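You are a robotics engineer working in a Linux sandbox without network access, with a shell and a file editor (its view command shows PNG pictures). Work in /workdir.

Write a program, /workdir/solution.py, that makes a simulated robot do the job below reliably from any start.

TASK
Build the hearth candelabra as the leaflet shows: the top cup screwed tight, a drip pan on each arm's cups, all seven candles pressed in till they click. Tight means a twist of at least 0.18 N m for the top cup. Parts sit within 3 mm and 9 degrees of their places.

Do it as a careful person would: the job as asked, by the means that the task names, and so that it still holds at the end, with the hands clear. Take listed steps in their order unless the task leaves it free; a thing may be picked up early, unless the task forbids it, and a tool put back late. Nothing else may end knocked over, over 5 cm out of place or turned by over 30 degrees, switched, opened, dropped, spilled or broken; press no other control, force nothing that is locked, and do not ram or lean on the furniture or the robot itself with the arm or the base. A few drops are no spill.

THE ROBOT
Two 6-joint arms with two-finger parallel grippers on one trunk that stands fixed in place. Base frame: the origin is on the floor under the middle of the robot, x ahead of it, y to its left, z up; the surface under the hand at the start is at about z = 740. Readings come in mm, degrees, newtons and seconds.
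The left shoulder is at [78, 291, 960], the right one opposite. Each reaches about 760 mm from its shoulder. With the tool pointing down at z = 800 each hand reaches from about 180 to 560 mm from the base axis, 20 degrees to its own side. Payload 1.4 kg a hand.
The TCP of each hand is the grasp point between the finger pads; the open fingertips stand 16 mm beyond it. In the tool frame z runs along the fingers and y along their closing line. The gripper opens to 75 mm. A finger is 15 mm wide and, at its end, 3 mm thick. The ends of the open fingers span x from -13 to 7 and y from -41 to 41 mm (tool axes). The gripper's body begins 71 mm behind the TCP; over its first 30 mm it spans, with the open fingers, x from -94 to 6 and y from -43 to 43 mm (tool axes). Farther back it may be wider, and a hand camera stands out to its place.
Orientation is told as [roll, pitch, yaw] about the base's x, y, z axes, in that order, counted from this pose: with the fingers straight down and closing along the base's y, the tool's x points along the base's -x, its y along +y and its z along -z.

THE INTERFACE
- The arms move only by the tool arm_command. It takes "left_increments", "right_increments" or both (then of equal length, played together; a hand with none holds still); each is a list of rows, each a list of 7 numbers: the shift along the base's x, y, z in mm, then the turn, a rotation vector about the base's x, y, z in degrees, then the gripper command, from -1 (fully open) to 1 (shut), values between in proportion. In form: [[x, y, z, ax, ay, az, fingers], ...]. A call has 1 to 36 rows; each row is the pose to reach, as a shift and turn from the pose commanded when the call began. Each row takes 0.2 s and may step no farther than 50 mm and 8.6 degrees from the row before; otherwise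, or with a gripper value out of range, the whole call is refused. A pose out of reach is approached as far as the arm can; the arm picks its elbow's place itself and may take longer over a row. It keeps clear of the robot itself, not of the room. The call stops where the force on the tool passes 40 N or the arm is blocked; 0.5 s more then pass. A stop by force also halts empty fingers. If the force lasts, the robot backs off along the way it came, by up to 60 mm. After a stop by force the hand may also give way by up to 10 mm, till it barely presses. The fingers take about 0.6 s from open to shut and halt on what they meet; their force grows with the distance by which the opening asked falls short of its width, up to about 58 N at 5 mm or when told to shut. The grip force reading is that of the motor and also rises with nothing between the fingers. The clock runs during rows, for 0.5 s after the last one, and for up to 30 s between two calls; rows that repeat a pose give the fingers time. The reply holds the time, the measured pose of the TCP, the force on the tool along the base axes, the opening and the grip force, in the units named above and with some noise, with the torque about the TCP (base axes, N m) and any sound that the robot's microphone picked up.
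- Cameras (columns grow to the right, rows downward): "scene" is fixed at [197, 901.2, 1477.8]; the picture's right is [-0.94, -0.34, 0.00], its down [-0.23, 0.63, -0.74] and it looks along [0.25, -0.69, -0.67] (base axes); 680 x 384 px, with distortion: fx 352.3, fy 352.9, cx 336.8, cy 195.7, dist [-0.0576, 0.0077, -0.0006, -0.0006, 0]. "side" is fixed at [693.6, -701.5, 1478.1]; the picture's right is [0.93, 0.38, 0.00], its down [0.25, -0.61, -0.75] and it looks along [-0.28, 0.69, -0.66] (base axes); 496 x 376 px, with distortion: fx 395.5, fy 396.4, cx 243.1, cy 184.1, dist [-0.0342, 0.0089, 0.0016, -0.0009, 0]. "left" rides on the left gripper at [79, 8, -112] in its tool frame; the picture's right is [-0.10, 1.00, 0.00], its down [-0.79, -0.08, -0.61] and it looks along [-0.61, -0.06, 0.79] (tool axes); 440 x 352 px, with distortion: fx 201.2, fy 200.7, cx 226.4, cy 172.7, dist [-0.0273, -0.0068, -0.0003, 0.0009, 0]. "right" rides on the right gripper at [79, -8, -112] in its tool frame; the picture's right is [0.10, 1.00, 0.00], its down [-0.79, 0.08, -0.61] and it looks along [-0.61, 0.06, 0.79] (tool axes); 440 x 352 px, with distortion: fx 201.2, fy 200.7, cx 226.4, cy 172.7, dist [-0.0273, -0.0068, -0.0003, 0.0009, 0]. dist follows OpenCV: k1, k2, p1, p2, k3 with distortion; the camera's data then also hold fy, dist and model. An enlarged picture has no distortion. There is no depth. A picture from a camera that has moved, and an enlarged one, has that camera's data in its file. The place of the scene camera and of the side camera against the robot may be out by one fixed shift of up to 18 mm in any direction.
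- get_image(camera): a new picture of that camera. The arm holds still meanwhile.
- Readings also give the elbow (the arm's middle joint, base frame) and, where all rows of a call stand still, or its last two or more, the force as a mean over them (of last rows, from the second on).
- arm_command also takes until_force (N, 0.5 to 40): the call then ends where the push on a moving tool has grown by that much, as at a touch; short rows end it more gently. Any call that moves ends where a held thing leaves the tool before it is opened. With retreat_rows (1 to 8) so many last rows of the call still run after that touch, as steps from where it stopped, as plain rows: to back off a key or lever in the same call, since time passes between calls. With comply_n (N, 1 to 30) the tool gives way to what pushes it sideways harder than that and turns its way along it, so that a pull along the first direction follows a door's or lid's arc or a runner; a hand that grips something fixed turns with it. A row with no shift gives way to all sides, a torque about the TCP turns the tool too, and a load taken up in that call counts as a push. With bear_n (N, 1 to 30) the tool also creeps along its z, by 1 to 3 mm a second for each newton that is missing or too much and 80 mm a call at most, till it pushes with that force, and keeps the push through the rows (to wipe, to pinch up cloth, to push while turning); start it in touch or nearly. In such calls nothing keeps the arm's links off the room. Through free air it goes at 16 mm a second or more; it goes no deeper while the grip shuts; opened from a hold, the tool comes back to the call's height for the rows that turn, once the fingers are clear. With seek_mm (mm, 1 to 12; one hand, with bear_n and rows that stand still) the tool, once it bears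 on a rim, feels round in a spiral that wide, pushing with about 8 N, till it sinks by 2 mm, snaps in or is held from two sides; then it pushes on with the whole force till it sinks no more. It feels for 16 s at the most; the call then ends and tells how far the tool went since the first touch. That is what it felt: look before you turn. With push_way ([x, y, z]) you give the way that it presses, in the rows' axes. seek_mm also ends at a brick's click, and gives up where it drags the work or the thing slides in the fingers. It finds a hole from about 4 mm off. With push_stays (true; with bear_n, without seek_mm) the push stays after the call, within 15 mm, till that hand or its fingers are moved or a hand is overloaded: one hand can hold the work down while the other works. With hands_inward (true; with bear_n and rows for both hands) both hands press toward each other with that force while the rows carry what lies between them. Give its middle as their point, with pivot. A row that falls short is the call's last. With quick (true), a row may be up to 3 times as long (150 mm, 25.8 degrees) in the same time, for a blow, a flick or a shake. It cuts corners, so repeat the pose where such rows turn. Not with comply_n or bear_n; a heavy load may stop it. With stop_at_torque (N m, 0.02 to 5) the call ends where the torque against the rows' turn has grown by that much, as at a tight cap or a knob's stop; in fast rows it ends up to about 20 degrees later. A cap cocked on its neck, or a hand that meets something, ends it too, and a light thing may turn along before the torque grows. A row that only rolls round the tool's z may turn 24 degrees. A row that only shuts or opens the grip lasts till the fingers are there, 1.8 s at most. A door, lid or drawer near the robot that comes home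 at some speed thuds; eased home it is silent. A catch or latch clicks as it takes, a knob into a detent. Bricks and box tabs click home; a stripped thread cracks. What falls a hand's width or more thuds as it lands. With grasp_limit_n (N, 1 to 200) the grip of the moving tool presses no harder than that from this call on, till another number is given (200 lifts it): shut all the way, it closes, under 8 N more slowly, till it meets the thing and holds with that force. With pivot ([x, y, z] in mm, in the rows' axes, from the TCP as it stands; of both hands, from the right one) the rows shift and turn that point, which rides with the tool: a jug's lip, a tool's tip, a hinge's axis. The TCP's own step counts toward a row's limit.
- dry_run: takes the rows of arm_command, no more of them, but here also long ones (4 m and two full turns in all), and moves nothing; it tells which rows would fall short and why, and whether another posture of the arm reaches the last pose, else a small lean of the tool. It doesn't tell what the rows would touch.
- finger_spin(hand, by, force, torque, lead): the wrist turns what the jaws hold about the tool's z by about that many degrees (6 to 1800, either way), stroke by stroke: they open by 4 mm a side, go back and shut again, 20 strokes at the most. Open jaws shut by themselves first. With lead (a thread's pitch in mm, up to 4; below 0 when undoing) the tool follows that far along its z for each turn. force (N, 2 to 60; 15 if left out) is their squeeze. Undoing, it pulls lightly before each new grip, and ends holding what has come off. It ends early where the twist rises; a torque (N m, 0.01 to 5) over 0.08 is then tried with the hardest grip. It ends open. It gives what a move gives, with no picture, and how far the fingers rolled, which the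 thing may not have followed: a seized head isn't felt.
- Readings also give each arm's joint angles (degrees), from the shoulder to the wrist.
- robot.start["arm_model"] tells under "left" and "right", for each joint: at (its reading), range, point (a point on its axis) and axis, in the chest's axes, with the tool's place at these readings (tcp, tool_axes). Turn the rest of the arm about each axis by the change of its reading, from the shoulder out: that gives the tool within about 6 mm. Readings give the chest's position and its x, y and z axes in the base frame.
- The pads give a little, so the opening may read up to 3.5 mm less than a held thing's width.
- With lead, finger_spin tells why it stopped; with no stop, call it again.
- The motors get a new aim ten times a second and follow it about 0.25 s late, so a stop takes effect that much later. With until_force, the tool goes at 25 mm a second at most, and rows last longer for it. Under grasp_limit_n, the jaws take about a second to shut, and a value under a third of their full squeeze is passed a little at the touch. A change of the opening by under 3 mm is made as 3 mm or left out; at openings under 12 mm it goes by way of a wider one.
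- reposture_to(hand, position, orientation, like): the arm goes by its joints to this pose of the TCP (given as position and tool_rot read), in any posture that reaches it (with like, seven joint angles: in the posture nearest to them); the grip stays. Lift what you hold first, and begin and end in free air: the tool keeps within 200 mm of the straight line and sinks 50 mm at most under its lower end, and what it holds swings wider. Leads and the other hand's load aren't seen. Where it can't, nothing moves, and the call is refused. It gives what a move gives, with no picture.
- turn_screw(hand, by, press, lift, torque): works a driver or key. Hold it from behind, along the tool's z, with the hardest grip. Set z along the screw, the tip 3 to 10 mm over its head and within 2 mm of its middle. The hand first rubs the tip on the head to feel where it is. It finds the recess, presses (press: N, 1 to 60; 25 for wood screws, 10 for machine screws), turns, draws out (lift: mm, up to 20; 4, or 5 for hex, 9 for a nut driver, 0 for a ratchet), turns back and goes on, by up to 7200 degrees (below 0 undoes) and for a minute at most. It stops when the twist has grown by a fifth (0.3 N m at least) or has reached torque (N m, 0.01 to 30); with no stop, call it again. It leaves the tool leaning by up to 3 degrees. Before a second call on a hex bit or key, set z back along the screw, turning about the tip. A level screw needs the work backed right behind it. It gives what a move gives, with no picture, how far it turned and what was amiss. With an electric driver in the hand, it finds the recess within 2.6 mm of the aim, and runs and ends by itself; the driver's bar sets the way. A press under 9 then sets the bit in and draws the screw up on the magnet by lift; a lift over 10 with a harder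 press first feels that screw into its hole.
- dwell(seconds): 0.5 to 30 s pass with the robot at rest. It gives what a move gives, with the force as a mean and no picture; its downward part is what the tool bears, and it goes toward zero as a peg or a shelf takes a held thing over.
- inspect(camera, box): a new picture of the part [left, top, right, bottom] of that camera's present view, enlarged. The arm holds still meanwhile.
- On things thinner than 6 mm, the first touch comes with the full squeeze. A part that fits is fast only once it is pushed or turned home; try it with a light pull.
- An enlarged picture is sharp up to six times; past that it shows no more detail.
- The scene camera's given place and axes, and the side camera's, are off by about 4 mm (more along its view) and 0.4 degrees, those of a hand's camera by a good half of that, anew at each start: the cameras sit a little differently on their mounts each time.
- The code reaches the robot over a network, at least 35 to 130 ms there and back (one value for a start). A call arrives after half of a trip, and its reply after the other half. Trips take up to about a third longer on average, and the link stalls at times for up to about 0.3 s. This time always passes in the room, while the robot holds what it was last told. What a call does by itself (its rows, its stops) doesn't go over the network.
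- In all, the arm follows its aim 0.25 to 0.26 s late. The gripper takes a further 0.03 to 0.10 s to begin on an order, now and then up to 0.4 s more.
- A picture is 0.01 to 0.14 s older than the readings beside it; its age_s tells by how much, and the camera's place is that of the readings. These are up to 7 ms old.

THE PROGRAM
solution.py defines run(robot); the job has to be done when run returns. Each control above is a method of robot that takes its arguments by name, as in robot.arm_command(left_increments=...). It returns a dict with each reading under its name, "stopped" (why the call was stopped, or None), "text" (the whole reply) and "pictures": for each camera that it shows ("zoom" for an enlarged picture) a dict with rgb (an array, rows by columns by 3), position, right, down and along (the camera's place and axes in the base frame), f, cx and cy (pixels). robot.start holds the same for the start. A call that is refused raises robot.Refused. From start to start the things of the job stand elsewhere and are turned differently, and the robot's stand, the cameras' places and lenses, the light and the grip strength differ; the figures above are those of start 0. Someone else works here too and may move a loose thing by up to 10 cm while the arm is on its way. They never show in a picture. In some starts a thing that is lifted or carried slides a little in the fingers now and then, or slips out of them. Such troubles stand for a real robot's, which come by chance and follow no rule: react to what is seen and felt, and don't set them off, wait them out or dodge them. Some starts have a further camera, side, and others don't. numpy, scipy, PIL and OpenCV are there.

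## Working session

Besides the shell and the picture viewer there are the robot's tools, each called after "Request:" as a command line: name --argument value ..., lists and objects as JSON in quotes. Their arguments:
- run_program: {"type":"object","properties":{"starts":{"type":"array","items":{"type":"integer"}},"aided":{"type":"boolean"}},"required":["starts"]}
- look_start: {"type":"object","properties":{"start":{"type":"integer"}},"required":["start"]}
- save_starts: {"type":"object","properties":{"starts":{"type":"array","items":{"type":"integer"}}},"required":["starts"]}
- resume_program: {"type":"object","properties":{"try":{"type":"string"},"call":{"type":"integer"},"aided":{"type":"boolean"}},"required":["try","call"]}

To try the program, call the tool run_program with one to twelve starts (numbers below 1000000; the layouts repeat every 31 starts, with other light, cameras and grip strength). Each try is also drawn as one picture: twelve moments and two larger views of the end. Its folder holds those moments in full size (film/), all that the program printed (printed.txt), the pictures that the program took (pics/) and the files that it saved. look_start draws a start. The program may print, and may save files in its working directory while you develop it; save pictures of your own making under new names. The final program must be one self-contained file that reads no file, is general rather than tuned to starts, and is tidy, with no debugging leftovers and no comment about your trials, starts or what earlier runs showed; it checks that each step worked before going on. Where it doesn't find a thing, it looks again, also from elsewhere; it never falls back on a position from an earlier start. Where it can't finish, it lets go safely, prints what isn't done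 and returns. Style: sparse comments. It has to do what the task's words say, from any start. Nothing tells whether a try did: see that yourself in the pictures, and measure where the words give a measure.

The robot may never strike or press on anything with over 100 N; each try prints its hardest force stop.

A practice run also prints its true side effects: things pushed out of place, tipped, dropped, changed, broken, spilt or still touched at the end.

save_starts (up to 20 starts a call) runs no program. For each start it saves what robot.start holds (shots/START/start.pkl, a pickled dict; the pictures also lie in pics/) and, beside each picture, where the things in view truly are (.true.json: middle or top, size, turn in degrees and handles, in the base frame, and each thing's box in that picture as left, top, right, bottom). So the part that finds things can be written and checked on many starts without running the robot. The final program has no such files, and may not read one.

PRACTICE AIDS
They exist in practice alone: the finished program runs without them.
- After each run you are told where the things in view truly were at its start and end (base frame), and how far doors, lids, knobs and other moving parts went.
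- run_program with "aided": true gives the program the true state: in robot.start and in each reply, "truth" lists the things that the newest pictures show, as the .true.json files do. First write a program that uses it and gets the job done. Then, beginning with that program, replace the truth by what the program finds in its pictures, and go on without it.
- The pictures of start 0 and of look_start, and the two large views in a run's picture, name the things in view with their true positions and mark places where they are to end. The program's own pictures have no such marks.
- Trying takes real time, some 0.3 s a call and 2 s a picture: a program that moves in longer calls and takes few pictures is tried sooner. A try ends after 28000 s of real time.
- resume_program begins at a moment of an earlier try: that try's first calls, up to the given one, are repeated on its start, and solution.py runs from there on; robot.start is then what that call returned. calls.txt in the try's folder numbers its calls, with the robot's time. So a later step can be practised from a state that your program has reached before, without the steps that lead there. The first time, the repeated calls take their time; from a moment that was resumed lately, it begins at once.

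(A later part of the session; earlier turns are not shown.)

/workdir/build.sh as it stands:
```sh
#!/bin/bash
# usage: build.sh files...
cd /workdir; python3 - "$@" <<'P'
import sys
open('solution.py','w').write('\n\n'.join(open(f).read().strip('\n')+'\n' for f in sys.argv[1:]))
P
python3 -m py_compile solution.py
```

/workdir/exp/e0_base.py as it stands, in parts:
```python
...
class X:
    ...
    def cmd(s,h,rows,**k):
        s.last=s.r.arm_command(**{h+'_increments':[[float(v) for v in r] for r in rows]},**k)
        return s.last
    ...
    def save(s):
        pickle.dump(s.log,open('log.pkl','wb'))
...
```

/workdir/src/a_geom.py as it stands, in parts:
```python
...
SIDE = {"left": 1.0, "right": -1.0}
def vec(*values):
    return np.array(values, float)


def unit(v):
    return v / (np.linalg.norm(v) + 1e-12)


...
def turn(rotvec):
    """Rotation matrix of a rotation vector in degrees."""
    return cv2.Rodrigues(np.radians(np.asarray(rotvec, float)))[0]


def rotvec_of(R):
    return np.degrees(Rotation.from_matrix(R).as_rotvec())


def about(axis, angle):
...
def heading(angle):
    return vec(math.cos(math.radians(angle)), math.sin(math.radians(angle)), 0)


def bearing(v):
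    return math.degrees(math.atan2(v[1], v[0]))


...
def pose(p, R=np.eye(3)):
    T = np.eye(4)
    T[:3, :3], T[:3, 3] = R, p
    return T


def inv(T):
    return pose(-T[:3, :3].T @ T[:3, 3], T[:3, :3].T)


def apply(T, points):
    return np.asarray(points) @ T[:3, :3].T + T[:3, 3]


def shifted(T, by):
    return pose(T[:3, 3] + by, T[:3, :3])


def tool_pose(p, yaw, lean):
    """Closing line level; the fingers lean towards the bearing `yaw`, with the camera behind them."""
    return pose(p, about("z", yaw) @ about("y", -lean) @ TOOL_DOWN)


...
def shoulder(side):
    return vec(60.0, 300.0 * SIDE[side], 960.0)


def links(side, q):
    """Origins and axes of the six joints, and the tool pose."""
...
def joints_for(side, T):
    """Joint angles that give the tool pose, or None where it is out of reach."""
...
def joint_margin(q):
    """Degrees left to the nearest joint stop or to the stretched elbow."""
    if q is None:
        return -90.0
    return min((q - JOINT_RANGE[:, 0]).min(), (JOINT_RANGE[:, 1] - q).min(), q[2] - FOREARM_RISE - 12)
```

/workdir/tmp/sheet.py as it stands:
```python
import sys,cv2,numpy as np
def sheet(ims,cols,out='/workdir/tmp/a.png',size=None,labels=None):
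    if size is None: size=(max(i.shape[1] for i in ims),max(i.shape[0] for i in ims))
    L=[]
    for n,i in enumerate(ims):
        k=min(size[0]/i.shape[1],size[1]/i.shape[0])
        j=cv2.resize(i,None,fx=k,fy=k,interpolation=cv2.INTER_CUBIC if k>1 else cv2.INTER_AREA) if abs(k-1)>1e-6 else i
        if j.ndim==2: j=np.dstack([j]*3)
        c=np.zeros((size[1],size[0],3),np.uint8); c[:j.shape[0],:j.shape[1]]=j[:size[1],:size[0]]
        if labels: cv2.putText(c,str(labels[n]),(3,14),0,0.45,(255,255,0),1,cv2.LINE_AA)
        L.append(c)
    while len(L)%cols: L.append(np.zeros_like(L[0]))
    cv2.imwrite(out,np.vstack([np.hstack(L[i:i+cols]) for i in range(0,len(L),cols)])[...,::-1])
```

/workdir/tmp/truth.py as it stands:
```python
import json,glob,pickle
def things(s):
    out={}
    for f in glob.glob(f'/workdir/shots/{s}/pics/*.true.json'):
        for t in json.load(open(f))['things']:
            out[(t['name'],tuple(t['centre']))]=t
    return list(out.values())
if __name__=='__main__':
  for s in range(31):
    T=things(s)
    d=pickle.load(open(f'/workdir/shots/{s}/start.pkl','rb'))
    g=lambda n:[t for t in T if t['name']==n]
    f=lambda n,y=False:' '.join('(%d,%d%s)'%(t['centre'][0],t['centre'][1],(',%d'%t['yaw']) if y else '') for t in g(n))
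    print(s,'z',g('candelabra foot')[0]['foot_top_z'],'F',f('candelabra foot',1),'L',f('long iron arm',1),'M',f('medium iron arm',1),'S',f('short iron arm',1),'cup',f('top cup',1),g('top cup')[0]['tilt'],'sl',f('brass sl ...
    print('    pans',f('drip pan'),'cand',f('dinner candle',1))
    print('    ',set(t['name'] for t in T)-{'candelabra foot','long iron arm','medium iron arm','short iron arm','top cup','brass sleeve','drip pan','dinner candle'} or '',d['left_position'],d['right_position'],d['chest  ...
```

View /workdir/tmp/a.png

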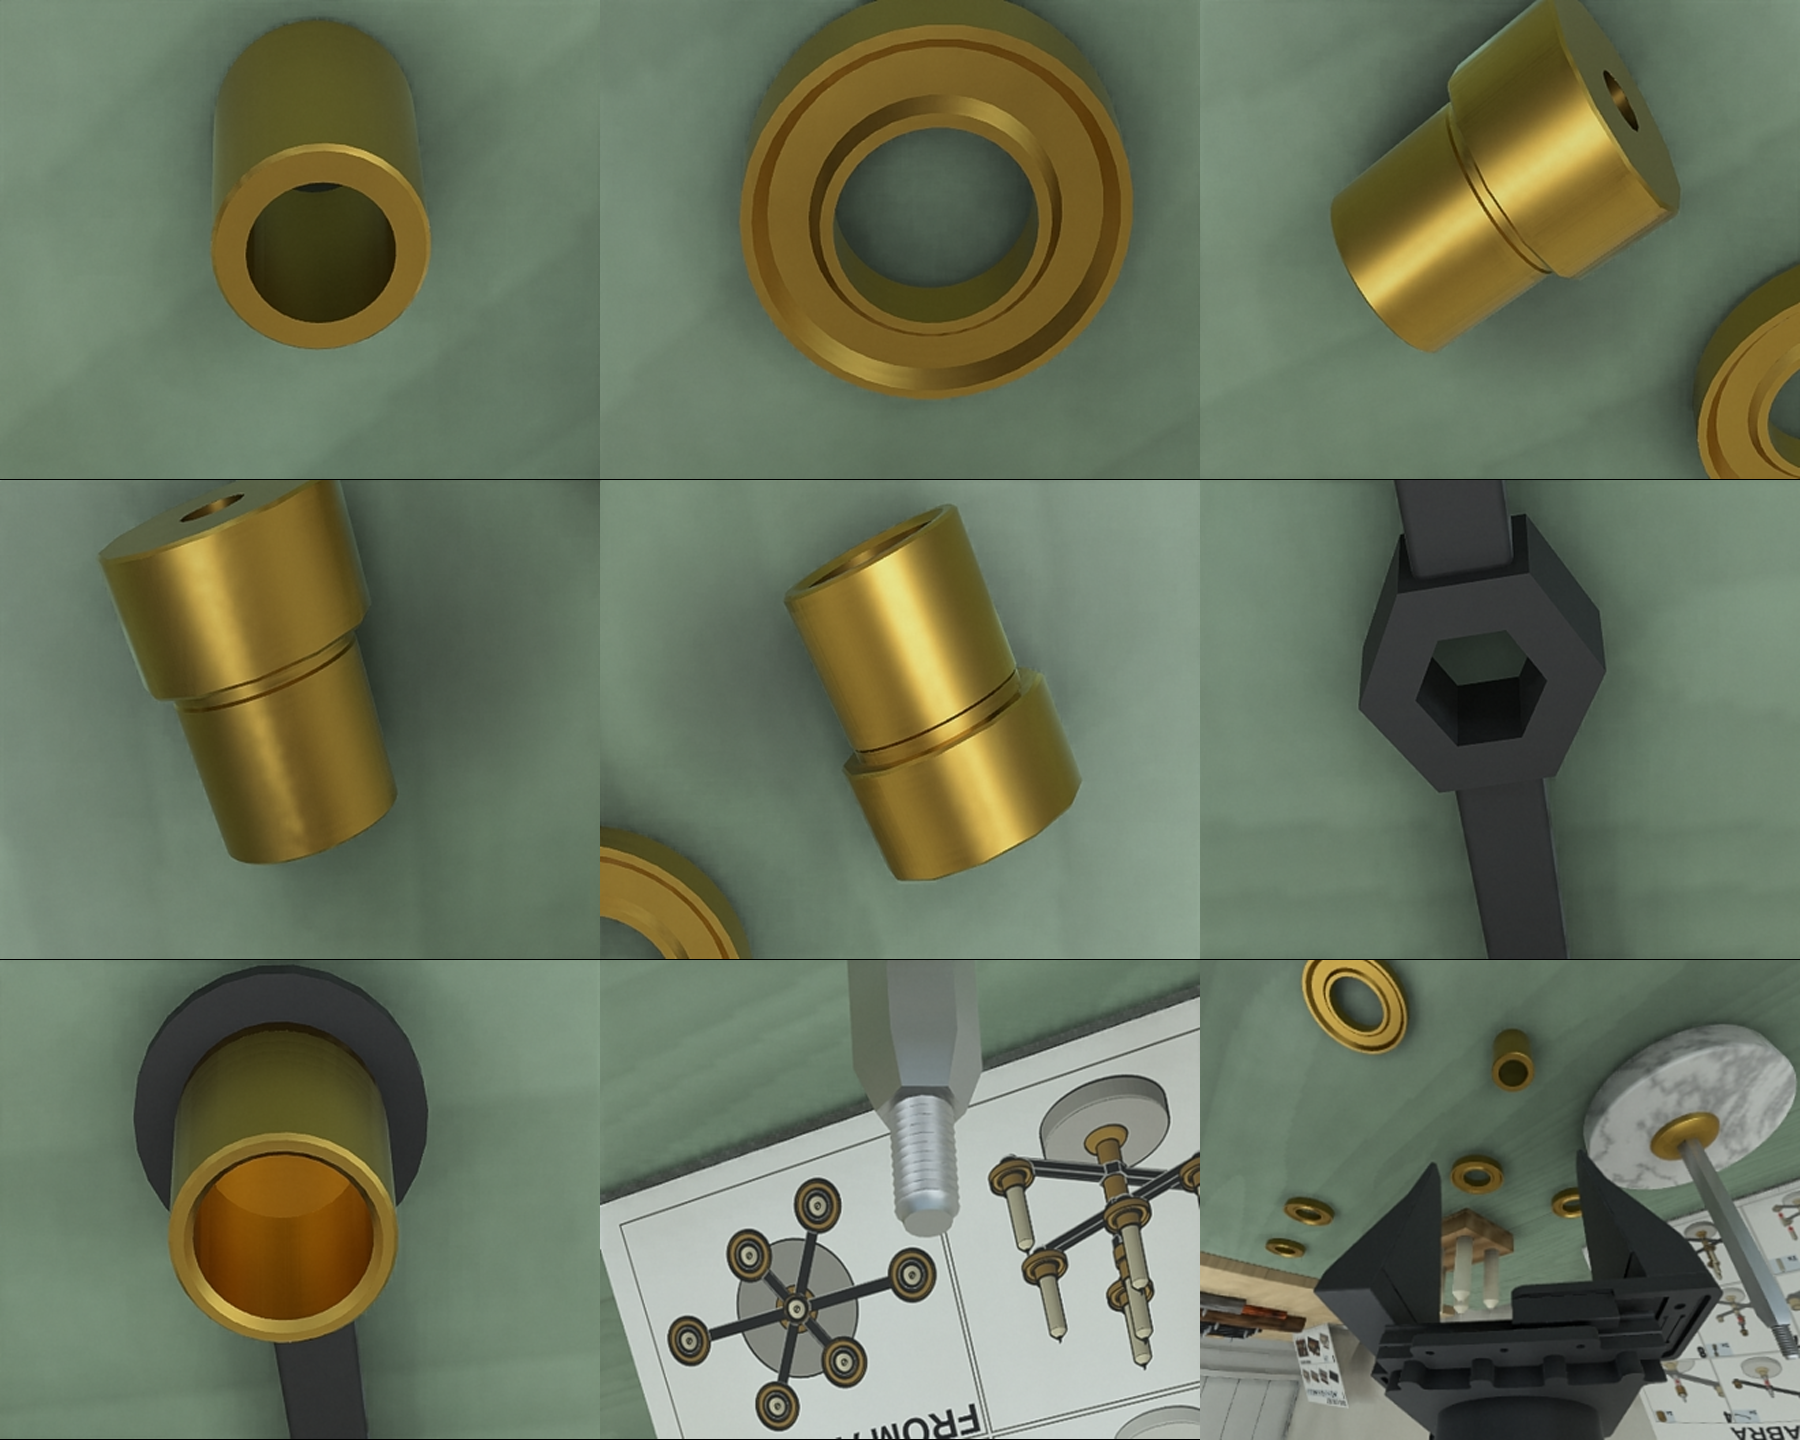

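View /workdir/tmp/b.png

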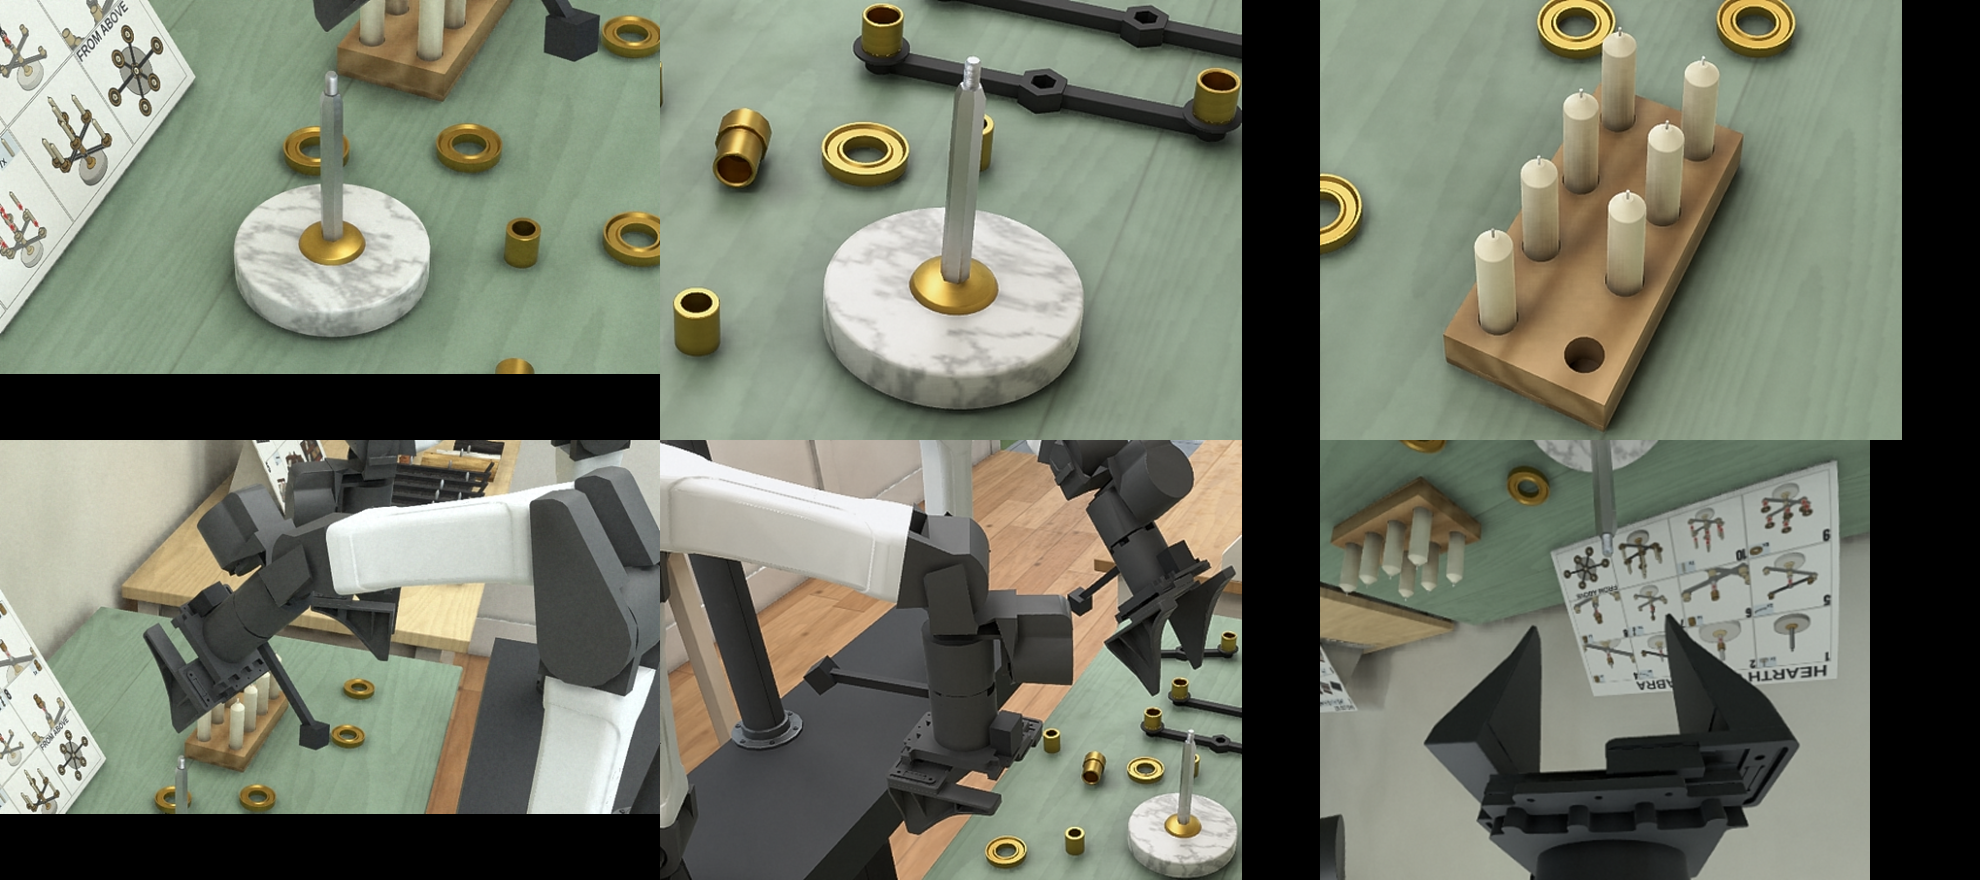

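```bash
cd /workdir
cat > src/b_shapes.py <<'E'
# ---------------------------------------------------------------- shapes of the parts

HEX_NORMALS = np.array([heading(a)[:2] for a in (0, 60, 120)])


class Turned:
    """A solid given by its (radius, height) outline; round, or hexagonal with the radius taken to a flat."""

    def __init__(self, outline, x=0.0, hexagon=False, brass=False, plain=()):
        self.outline = np.array(outline, float)
        self.x, self.hexagon, self.brass, self.plain = x, hexagon, brass, plain
        self.top, self.bottom = self.outline[:, 1].max(), self.outline[:, 1].min()
        self.radius = self.outline[:, 0].max() * (1.155 if hexagon else 1.0)
        self.mask = np.zeros((int((self.top - self.bottom) * 10) + 9, int(self.radius * 10) + 9), np.uint8)
        corners = np.round((self.outline - [0, self.bottom]) * 10 + [0, 4]).astype(np.int32)
        cv2.fillPoly(self.mask, [corners], 1)
        self.mask = cv2.erode(self.mask, np.ones((5, 5), np.uint8)) > 0

    def contains(self, p):
        xy = p[..., :2] - [self.x, 0]
        r = np.abs(xy @ HEX_NORMALS.T).max(-1) if self.hexagon else np.hypot(xy[..., 0], xy[..., 1])
        rows = np.clip((p[..., 2] - self.bottom) * 10 + 4.5, 0, self.mask.shape[0] - 1).astype(int)
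        return self.mask[rows, np.minimum(r * 10 + 0.5, self.mask.shape[1] - 1).astype(int)]

    def bounds(self):
        return vec(self.x - self.radius, -self.radius, self.bottom), vec(self.x + self.radius, self.radius, self.top)

    def ring(self, r, z, n):
        a = np.radians(30 + 60 * np.arange(6)) if self.hexagon else np.arange(n) * 2 * np.pi / n
        r = r * (1.1547 if self.hexagon else 1.0)
        return np.c_[self.x + r * np.cos(a), r * np.sin(a), np.full(len(a), z)]

    def edges(self, eye, step):
        """Points and tangents of the creases and of the outline as seen from `eye`."""
        out = []
        view = eye - [self.x, 0, 0]
        for i, (r, z) in enumerate(self.outline):
            r1, z1 = self.outline[(i + 1) % len(self.outline)]
            if r > 0 and i not in self.plain:
                ring = self.ring(r, z, max(12, int(6.3 * r / step)))
                if self.hexagon:
                    out += [segment(a, b, step) for a, b in zip(ring, np.roll(ring, 1, 0))]
                else:
                    out.append(np.c_[ring, -ring[:, 1] / r, (ring[:, 0] - self.x) / r, 0 * ring[:, 0]])
            if min(r, r1) <= 0 or z1 - z < 2.5:
                continue
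            if self.hexagon:
                out += [segment(a, b, step) for a, b in zip(self.ring(r, z, 6), self.ring(r1, z1, 6))]
                continue
            c = (r + (r1 - r) / (z1 - z) * (view[2] - z)) / max(math.hypot(view[0], view[1]), 1e-6)
            if abs(c) < 1:
                for sign in (-1, 1):
                    d = heading(bearing(view) + sign * math.degrees(math.acos(c)))
                    out.append(segment(d * r + [self.x, 0, z], d * r1 + [self.x, 0, z1], step))
        return out

    def hulls(self):
        """Convex pieces that together cover the solid."""
        pairs = zip(self.outline, np.roll(self.outline, -1, 0))
        return [np.r_[self.ring(*a, 24), self.ring(*b, 24)] for a, b in pairs if b[1] > a[1]]


class Bar:
    """A box along x; only its long edges are sharp."""

    brass = False

    def __init__(self, x0, x1, half_width, z0, z1):
        self.low, self.high = vec(x0, -half_width, z0), vec(x1, half_width, z1)

    def contains(self, p):
        return ((p > self.low + 0.2) & (p < self.high - 0.2)).all(-1)

    def bounds(self):
        return self.low, self.high

    def edges(self, eye, step):
        (x0, y0, z0), (x1, y1, z1) = self.low, self.high
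        return [segment(vec(x0, y, z), vec(x1, y, z), step) for y in (y0, y1) for z in (z0, z1)]

    def hulls(self):
        return [np.array(list(itertools.product(*zip(self.low, self.high))))]


def segment(a, b, step):
    n = max(2, int(np.linalg.norm(b - a) / step))
    t = (np.arange(n)[:, None] + 0.5) / n
    return np.c_[a + t * (b - a), np.tile(unit(b - a), (n, 1))]


def raised(solids, dz):
    return [Turned(s.outline + [0, dz], s.x, s.hexagon, s.brass, s.plain) for s in solids]


def hidden(points, eye, solids, T=np.eye(4)):
    """Which of the points are behind the solids (at pose T) when seen from `eye`."""
    to_local = inv(T)
    points, eye = apply(to_local, points), apply(to_local, eye)
    rays = eye - points
    length = np.linalg.norm(rays, axis=1)
    rays = rays / length[:, None]
    out = np.zeros(len(points), bool)
    safe = np.where(np.abs(rays) < 1e-9, 1e-9, rays)
    for solid in solids:
        low, high = solid.bounds()
        a, b = (low - points) / safe, (high - points) / safe
        enter = np.maximum(np.minimum(a, b).max(1), 0.3)
        leave = np.minimum(np.maximum(a, b).min(1), length)
        k = np.flatnonzero((leave > enter) & ~out)
        if len(k):
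            t = enter[k, None] + (leave - enter)[k, None] * np.linspace(0, 1, 40) ** 1.6
            out[k] = solid.contains(points[k, None] + t[..., None] * rays[k, None]).any(1)
    return out
E
cat > src/c_vision.py <<'E'
# ---------------------------------------------------------------- pictures and model fitting

class Picture:
    """An undistorted picture with the camera pose `T` (x right, y down, z along the view)."""

    def __init__(self, data):
        self.f, self.centre = float(data["f"]), vec(data["cx"], data["cy"])
        self.rgb = np.asarray(data["rgb"])
        self.size = vec(self.rgb.shape[1], self.rgb.shape[0])
        if data.get("dist") is not None:
            K = np.array([[self.f, 0, self.centre[0]], [0, data.get("fy", self.f), self.centre[1]], [0, 0, 1]])
            square = np.array([[self.f, 0, self.centre[0]], [0, self.f, self.centre[1]], [0, 0, 1]])
            self.rgb = cv2.undistort(self.rgb, K, np.array(data["dist"], float), None, square)
        u, _, vt = np.linalg.svd(np.array([data["right"], data["down"], data["along"]], float).T)
        self.T = self.read = pose(data["position"], u @ vt)
        self.image = self.rgb.astype(np.float32)
        self.level = cv2.GaussianBlur(self.image.mean(2), (0, 0), 4) + 25

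    @property
    def eye(self):
        return self.T[:3, 3]

    def project(self, points):
        p = (np.asarray(points) - self.eye) @ self.T[:3, :3]
        return self.centre + self.f * p[..., :2] / np.maximum(p[..., 2:], 1.0)

    def ray(self, pixel):
        p = (np.asarray(pixel, float) - self.centre) / self.f
        return np.concatenate([p, np.ones_like(p[..., :1])], -1) @ self.T[:3, :3].T

    def on_level(self, pixel, z):
        d = self.ray(pixel)
        return self.eye + d * (z - self.eye[2]) / np.minimum(d[..., 2:], -1e-3)

    def sees(self, points, margin=3.0):
        uv = self.project(points)
        ahead = (np.asarray(points) - self.eye) @ self.T[:3, 2] > 10
        return ahead & ((uv > margin) & (uv < self.size - 1 - margin)).all(-1)

    def scale(self, point):
        """Pixels per millimetre at a point."""
        return self.f / max((point - self.eye) @ self.T[:3, 2], 20.0)


def sample(image, uv):
    uv = uv.astype(np.float32)
    return cv2.remap(image, uv[..., 0], uv[..., 1], cv2.INTER_LINEAR, borderMode=cv2.BORDER_REPLICATE)


def visible_edges(pic, solids, T, blockers=(), spacing=5.0):
    """Edge points and tangents, in the part's own frame, that the picture can show."""
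    eye = apply(inv(T), pic.eye)
    centre = apply(T, np.mean([sum(s.bounds()) / 2 for s in solids], 0))
    step = spacing / pic.scale(centre)
    E = np.concatenate([e for s in solids for e in s.edges(eye, step)])
    E = E[pic.sees(apply(T, E[:, :3]))]
    E = E[~hidden(E[:, :3], eye, solids)]
    for other, where in blockers:
        E = E[~hidden(apply(T, E[:, :3]), pic.eye, other, where)]
    return E


def in_picture(pic, E, T):
    P = apply(T, E[:, :3])
    uv = pic.project(P)
    t = pic.project(P + 0.05 * E[:, 3:] @ T[:3, :3].T) - uv
    t /= np.linalg.norm(t, axis=1, keepdims=True) + 1e-12
    return P, uv, t[:, ::-1] * [1, -1]


def edge_offsets(pic, smooth, uv, normal, reach):
    """For each point, how far along its normal the nearest clear edge lies, and how clear it is."""
    s = np.arange(-math.ceil(reach) - 2, math.ceil(reach) + 2.1, 0.5)
    line = uv[:, None] + s[None, :, None] * normal[:, None]
    along = (normal[:, ::-1] * [1, -1])[:, None]
    profile = sum(sample(smooth, line + k * along) for k in (-2, 0, 2)) / 3
    slope = np.linalg.norm(profile[:, 2:] - profile[:, :-2], axis=2) / sample(pic.level, uv[:, None])
    s = s[1:-1]
    peak = (slope[:, 1:-1] >= slope[:, :-2]) & (slope[:, 1:-1] > slope[:, 2:]) & (np.abs(s[1:-1]) <= reach)
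    merit = peak * slope[:, 1:-1] / (slope[:, 1:-1] + 0.08) * np.exp(-(s[1:-1] / reach) ** 2)
    i, k = np.arange(len(uv)), merit.argmax(1) + 1
    a, b, c = slope[i, k - 1], slope[i, k], slope[i, k + 1]
    offset = s[k] + 0.25 * np.clip((c - a) / np.maximum(2 * b - a - c, 1e-9), -1, 1)
    return offset, (merit.max(1) > 0) * b * b / (b * b + 0.05 ** 2)


class Fit:
    """A fitted pose; `support` is the share of the expected edges that the picture shows."""

    def __init__(self, T, support=0.0, count=0, information=np.zeros((6, 6)), pivot=np.zeros(3)):
        self.T, self.support, self.count, self.information, self.pivot = T, support, count, information, pivot


def refine(pic, solids, T, blockers=(), tilt=3.0, spin=0.01, shift=10.0, reaches=(7, 5, 4, 3, 2, 2, 1.5), prior=None):
    """Moves a pose till the model's edges lie on the picture's; tilt, spin and shift say how free it is."""
    prior = T if prior is None else prior
    smooth = cv2.GaussianBlur(pic.image, (0, 0), 0.8)
    stiffness = np.diag(1 / vec(shift, shift, shift, tilt, tilt, spin) ** 2)
    for n, reach in enumerate(reaches):
        if n in (0, 3):
            E = visible_edges(pic, solids, T, blockers)
            if len(E) < 20:
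                return Fit(T)
        P, uv, normal = in_picture(pic, E, T)
        offset, clear = edge_offsets(pic, smooth, uv, normal, reach)
        pivot, R = P.mean(0), T[:3, :3]
        depth = (P - pic.eye) @ pic.T[:3, 2]
        pull = np.c_[normal * pic.f, -(normal * (uv - pic.centre)).sum(1)] / depth[:, None] @ pic.T[:3, :3].T
        J = np.c_[pull @ R, np.radians(np.cross(P - pivot, pull)) @ R]
        back = np.r_[(apply(prior @ inv(T), pivot) - pivot) @ R, rotvec_of(R.T @ prior[:3, :3])]
        step = np.zeros(6)
        for width in (reach, reach * 0.6, reach * 0.4):
            weight = clear / (1 + ((offset - J @ step) / width) ** 2) ** 2 / (reach * reach)
            information = J.T @ (J * weight[:, None])
            step = np.linalg.solve(information + stiffness, J.T @ (weight * offset) + stiffness @ back)
        D = turn(R @ step[3:])
        T = pose(pivot + R @ step[:3] + D @ (T[:3, 3] - pivot), D @ R)
    support = float((clear * (np.abs(offset - J @ step) < 1.0)).mean())
    return Fit(T, support, len(E), information, apply(inv(T), pivot))


def edge_field(pic, shrink):
    """Edge direction (as a doubled angle) weighted by how clear the edge is."""
    image = cv2.resize(pic.image, None, fx=1 / shrink, fy=1 / shrink, interpolation=cv2.INTER_AREA)
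    level = cv2.resize(pic.level, image.shape[1::-1], interpolation=cv2.INTER_AREA)[..., None]
    gx, gy = (cv2.Sobel(image, cv2.CV_32F, *d, ksize=3) / (8 * level) for d in ((1, 0), (0, 1)))
    field = np.dstack([(gx * gx - gy * gy).sum(2), 2 * (gx * gy).sum(2)])
    return cv2.GaussianBlur(field / (np.linalg.norm(field, axis=2, keepdims=True) + 0.05 ** 2), (0, 0), 0.7)


def search(pic, solids, guesses, reach, blockers=(), shrink=2):
    """Slides each guessed pose up to `reach` mm across the view; gives (score, pose), the best first."""
    field = edge_field(pic, shrink)
    found = []
    for T in guesses:
        E = visible_edges(pic, solids, T, blockers, 2.5 * shrink)
        if len(E) < 12:
            continue
        P, uv, n = in_picture(pic, E, T)
        middle = P.mean(0)
        span = int(min(reach * pic.scale(middle) / shrink, 150)) + 1
        at = np.round((uv + 0.5) / shrink - 0.5).astype(int)
        low, high = at.min(0), at.max(0) + 1
        template = np.zeros((high[1] - low[1], high[0] - low[0], 2), np.float32)
        np.add.at(template, (at[:, 1] - low[1], at[:, 0] - low[0]), np.c_[n[:, 0] ** 2 - n[:, 1] ** 2, 2 * n.prod(1)])
        padded = np.pad(field, ((span + 2, span + 2), (span + 2, span + 2), (0, 0)))
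        window = padded[low[1] + 2:high[1] + 2 * span + 2, low[0] + 2:high[0] + 2 * span + 2]
        _, score, _, where = cv2.minMaxLoc(cv2.matchTemplate(window, template, cv2.TM_CCORR))
        new = unit(pic.ray(pic.project(middle) + (vec(*where) - span) * shrink))
        moved = pic.eye + new * np.linalg.norm(middle - pic.eye) - middle
        found.append((score / (len(E) + 10), shifted(T, moved)))
    return sorted(found, key=lambda item: -item[0])


def along_view(pic, T, point, depths):
    d = unit(point - pic.eye)
    return [shifted(T, d * k) for k in depths]
E
cat > tmp/dev.py <<'E'
import sys,pickle,glob,os,time
sys.path.insert(0,'/workdir/tmp')
from sheet import sheet
def load(*files):
    g=sys._getframe(1).f_globals
    for f in files: exec(compile(open('/workdir/'+f).read(),f,'exec'),g)
    g['np'].set_printoptions(precision=2,suppress=True,linewidth=170)
    def draw(pic,items,k=1.5,blockers=()):
        cv2=g['cv2'];np=g['np']
        im=cv2.resize(pic.rgb,None,fx=k,fy=k,interpolation=cv2.INTER_CUBIC)
        for n,(solids,T) in enumerate(items):
            E=g['visible_edges'](pic,solids,T,blockers,7/k)
            for u in pic.project(g['apply'](T,E[:,:3])):
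                cv2.circle(im,tuple(int(round(v*16)) for v in (u+.5)*k-.5),12,[(255,0,0),(0,255,255),(255,0,255)][n%3],-1,cv2.LINE_AA,4)
        return im
    g['draw']=draw
def lastrun(start=None):
    return sorted(glob.glob('/workdir/runs/*'+(f'_start{start}' if start is not None else '')),key=os.path.getmtime)[-1]
E
cat > tmp/models.py <<'E'
D0=dict(sl_c=0.7,sl_i=8.6,sl_h=28, 
 p_c=0.01,p_r1=24.4,p_r2=22.6,p_z2=6.5,p_r3=17,p_r4=15.4,p_z4=10,p_i=13.5,p_h=10,
 c_r=13,c_c=0.7,c_r1=11.3,c_i=10.3,c_z1=39,c_zb=22,f_z1=18,f_z0=15,c_h=40,f_r=18,
 h_o=13,h_i=7,h_z=14,b_w=6,b_z=12,
 t_c=0.7,t_z=17,t_z2=20,t_h=41,t_i=4.2,t_r=16,
 r_a=6.5,r_z0=148,r_z1=158,r_t=4.2,r_s=4,r_h=174,m_h=28,m_c=2,o_r=24,o_z=31,o_r1=11,o_z1=38,m_r=70,
 k_r=10,k_z=84,k_r1=3,k_z1=90)
def models(D):
    class d: pass
    d.__dict__ 
    for k,v in D.items(): setattr(d,k,v)
    M={}
    M['sleeve']=[Turned([(d.sl_i,0),(12.5-d.sl_c,0),(12.5,d.sl_c),(12.5,d.sl_h-d.sl_c),(12.5-d.sl_c,d.sl_h),(d.sl_i,d.sl_h)],brass=True)]
    M['pan']=[Turned([(d.p_i,0),(26,0),(26,d.p_h),(d.p_r1,d.p_h),(d.p_r2,d.p_z2),(d.p_r3,d.p_z2),(d.p_r4,d.p_z4),(d.p_i,d.p_z4)],brass=True)]
    def socket(x): return [Turned([(0,d.f_z1),(d.c_r,d.f_z1),(d.c_r,d.c_h-d.c_c),(d.c_r-d.c_c,d.c_h),(d.c_r1,d.c_h),(d.c_i,d.c_z1),(d.c_i,d.c_zb),(0,d.c_zb)],x,brass=True),
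        Turned([(0,d.f_z0),(d.f_r,d.f_z0),(d.f_r,d.f_z1),(0,d.f_z1)],x)]
    M['armcup']=socket(0)
    M['hub']=[Turned([(d.h_i,0),(d.h_o,0),(d.h_o,d.h_z),(d.h_i,d.h_z)],hexagon=True),Bar(d.h_o,60,d.b_w,0,d.b_z),Bar(-60,-d.h_o,d.b_w,0,d.b_z)]
    M['cup']=[Turned([(d.t_i,0),(d.t_r-d.t_c,0),(d.t_r,d.t_c),(d.t_r,d.t_z-d.t_c),(d.t_r-d.t_c,d.t_z),(d.c_r,d.t_z),(d.c_r,d.t_z2),(d.c_r,d.t_h-d.c_c),(d.c_r-d.c_c,d.t_h),(d.c_r1,d.t_h),(d.c_i,d.t_h-40+d.c_z1),(d.c_i,23),(0,23),(0,17),(d.t_i,17)],brass=True)]
    M['foot']=[Turned([(0,0),(d.m_r,0),(d.m_r,d.m_h-d.m_c),(d.m_r-d.m_c,d.m_h),(0,d.m_h)]),
       Turned([(0,d.m_h),(d.o_r,d.m_h),(d.o_r,d.o_z),(d.o_r1,d.o_z1),(0,d.o_z1)],brass=True),
       Turned([(0,d.o_z1),(d.r_a,d.o_z1),(d.r_a,d.r_z0),(d.r_t,d.r_z1),(0,d.r_z1)],hexagon=True),
       Turned([(0,d.r_z1),(d.r_s,d.r_z1),(d.r_s,d.r_h-1),(d.r_s-1,d.r_h),(0,d.r_h)])]
    M['candle']=[Turned([(0,0),(d.k_r,0),(d.k_r,d.k_z),(d.k_r1,d.k_z1),(0,d.k_z1)])]
    return M
E
cat > tmp/t1.py <<'E'
from dev import *
load('src/a_geom.py','src/b_shapes.py','src/c_vision.py','tmp/models.py')
L=[l for l in pickle.load(open('/workdir/runs/004_start0/log.pkl','rb')) if l['box'] is not None]
M=models(D0); ims=[]
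def lying(p,yaw): 
    R=about('z',yaw)@about('y',90); return pose(vec(*p)-R[:,2]*20.5,R)
G=[('sleeve',[pose((359,53,740))]),('pan',[pose((281,10,740))])]+[('cup',[lying((325,203,756),y) for y in range(0,360,10)])]*3+[('hub',[pose((473,339,740),about('z',1))]),('armcup',[pose((368,337,740))]),None,('foot',[pose((483,116,740),about('z',91))]),('foot',[pose((483,116,740),about('z',91))])]
for l,g in zip(L,G):
    if g is None: continue
    pic=Picture(l['pic']); t=time.time()
    gs=[a for T in g[1] for a in along_view(pic,T,T[:3,3],range(-20,21,5))]
    sc,T=search(pic,M[g[0]],gs,30)[0]; t1=time.time()
    f=refine(pic,M[g[0]],T,tilt=5,spin=5 if g[0] in('hub',) else .01)
    print(g[0],round(sc,2),f.T[:3,3],f.T[:3,2],round(f.support,2),f.count,round(t1-t,2),round(time.time()-t1,2))
    ims.append(draw(pic,[(M[g[0]],f.T)]))
sheet(ims,3,size=(600,480))
E
cd tmp; python3 t1.py
```

```text
sleeve 0.69 [355.15  59.04 738.97] [ 0.04 -0.03  1.  ] 0.63 378 0.07 0.02
pan 0.68 [280.55  16.59 740.11] [ 0.02 -0.03  1.  ] 0.51 906 0.08 0.03
cup 0.5 [314.26 225.46 754.89] [ 0.21 -0.98 -0.02] 0.58 453 2.44 0.02
cup 0.36 [317.28 231.29 758.99] [ 0.2  -0.98 -0.04] 0.59 453 2.49 0.02
cup 0.48 [316.68 220.45 754.86] [ 0.2  -0.98 -0.03] 0.6 614 2.5 0.02
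hub 0.64 [463.59 337.81 743.59] [ 0.04 -0.    1.  ] 0.73 408 0.08 0.02
armcup 0.65 [360.07 335.53 737.98] [ 0.06 -0.01  1.  ] 0.57 664 0.07 0.02
foot 0.61 [487.12 117.67 729.85] [0. 0. 1.] 0.56 606 0.06 0.03
foot 0.65 [487.63 124.54 738.13] [-0.01 -0.01  1.  ] 0.53 647 0.06 0.02
```

View /workdir/tmp/a.png

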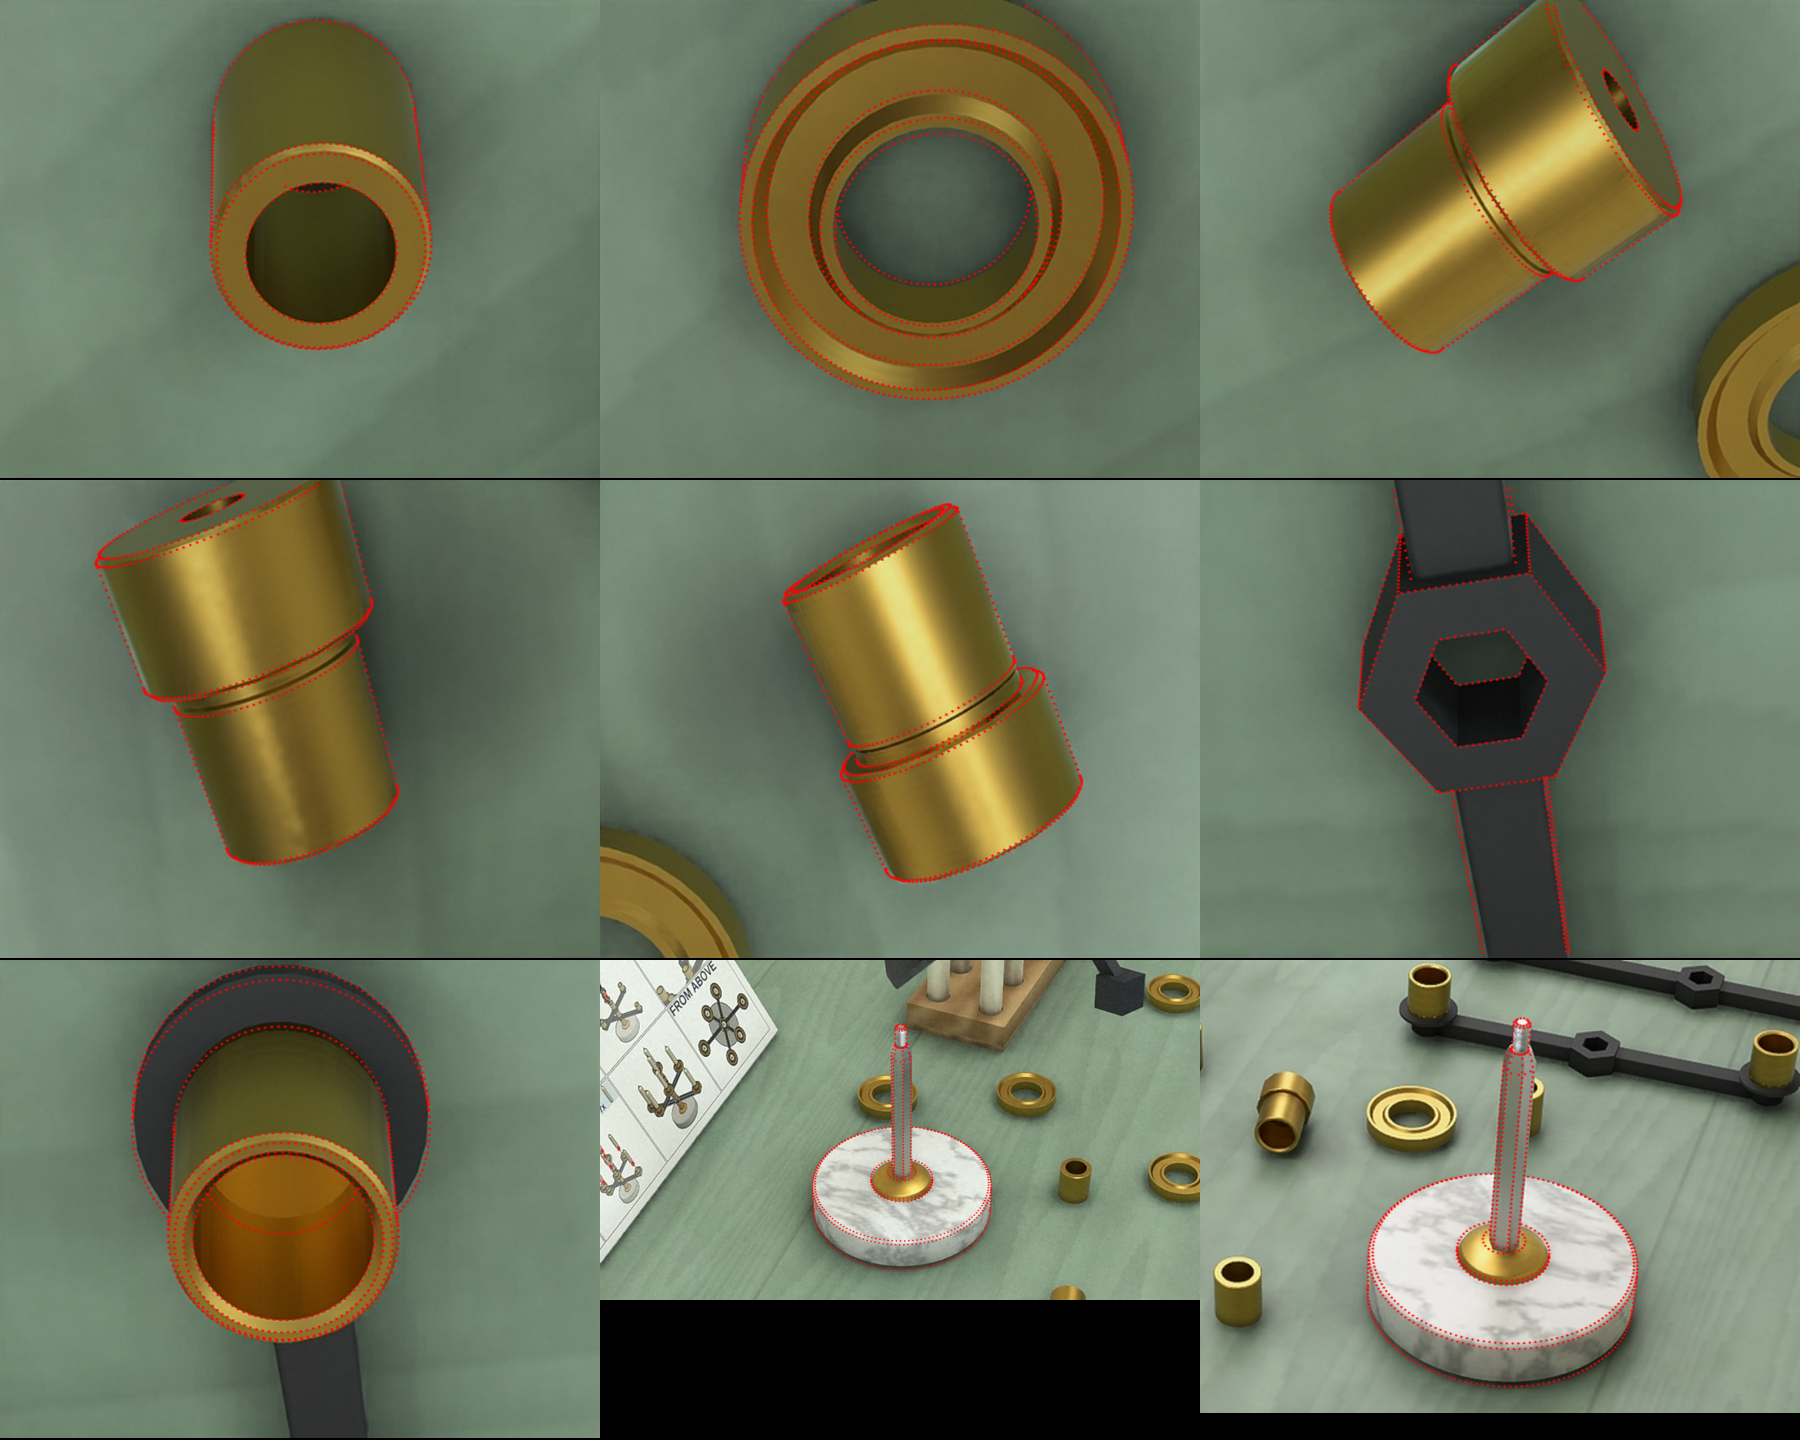

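```bash
cd /workdir; cat > exp/e2.py <<'E'
def run(robot):
    x=X(robot); h='left'; out={}
    Tc={k:x.T(k) for k in SIDE}
    def send(h,Ts,hold=0,**k):
        rows=[[*(T[:3,3]-Tc[h][:3,3]),*rotvec_of(T[:3,:3]@Tc[h][:3,:3].T),x.grip[h]] for T in list(Ts)+[Ts[-1]]*hold]
        x.cmd(h,rows,**k); Tc[h]=Ts[-1]
    def to(h,T,hold=0):
        d=T[:3,3]-Tc[h][:3,3]; w=rotvec_of(T[:3,:3]@Tc[h][:3,:3].T); n=max(1,int(np.ceil(max(np.linalg.norm(d)/30,np.linalg.norm(w)/7))))
        send(h,[pose(Tc[h][:3,3]+d*i/n,turn(w*i/n)@Tc[h][:3,:3]) for i in range(1,n+1)],hold)
    def rec(h): return np.r_[joints_for(h,Tc[h]),joints_for(h,x.T(h)),x.last[h+'_contact_force'],x.last[h+'_wrist_torque'],x.last['t'],x.last[h+'_joint angles']]
    T0=tool_pose((400,120,940),-30,20); to(h,T0)
    A=[rec(h)]
    for i in range(5): x.last=robot.dwell(seconds=0.5); A.append(rec(h))
    out['settle']=np.array(A)
    q0=joints_for(h,T0); A=[]
    for k in list(range(1,11))+list(range(9,-11,-1))+list(range(-9,1)):
        send(h,[links(h,q0+0.3*k*vec(1,1,-1,1,1,1))[2]]); A.append(rec(h))
    out['stair']=np.array(A); A=[]
    rng=np.random.default_rng(0)
    for i in range(8):
        q=q0+rng.uniform(-3,3,6); to(h,links(h,q)[2]); A.append(rec(h))
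        amp=vec(1.2,1.2,-1.5,2.5,2.5,2.5)
        send(h,[links(h,q+amp*a)[2] for a in (1,1,-.85,-.85,.7,.7,-.55,-.55,.4,.4,-.3,-.3,.2,.2,0)]); A.append(rec(h))
    out['dither']=np.array(A); A=[]
    to('right',tool_pose((280,-400,980),0,0))
    for h in SIDE:
      n=0
      while n<36:
        s=SIDE[h]
        p=vec(rng.uniform(230,560),s*rng.uniform(-60,480),rng.uniform(940,1000) if n%2 else rng.uniform(850,1000))
        if p[2]<945 and (np.hypot(p[0]-483,p[1]-116)<230 or np.hypot(p[0]-490,p[1]+200)<200): continue
        az=bearing(p-shoulder(h)); T=tool_pose(p,az+rng.uniform(-100,100),rng.uniform(-25,25))
        if joint_margin(joints_for(h,T))<6: continue
        c=apply(T,vec(79,8,-112)); d=T[:3,:3]@vec(-.15,0,1); g=c-d*(c[2]-740)/d[2]
        if not(280<g[0]<580 and -330<g[1]<480): continue
        C=Tc[h].copy(); 
        if C[2,3]<970: C[2,3]=970; to(h,C)
        U=T.copy(); U[2,3]=max(U[2,3],970); to(h,U); to(h,T,2)
        x.pic(h,tag='wide'); x.log[-1]['cmd']=Tc[h].copy(); n+=1
        if n%6==0:
            q=joints_for(h,T)
            for sg in (1,-1):
                to(h,links(h,q+sg*vec(3,-2,2,4,5,5))[2]); to(h,T,2); x.pic(h,tag='again'); x.log[-1]['cmd']=Tc[h].copy()
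      C=Tc[h].copy(); C[2,3]=980; to(h,C); to(h,tool_pose((280,400*SIDE[h],980),0,0))
    pickle.dump(out,open('out.pkl','wb')); x.save()
E
./build.sh src/a_geom.py exp/e0_base.py exp/e2.py
```

```text
(no output)
```

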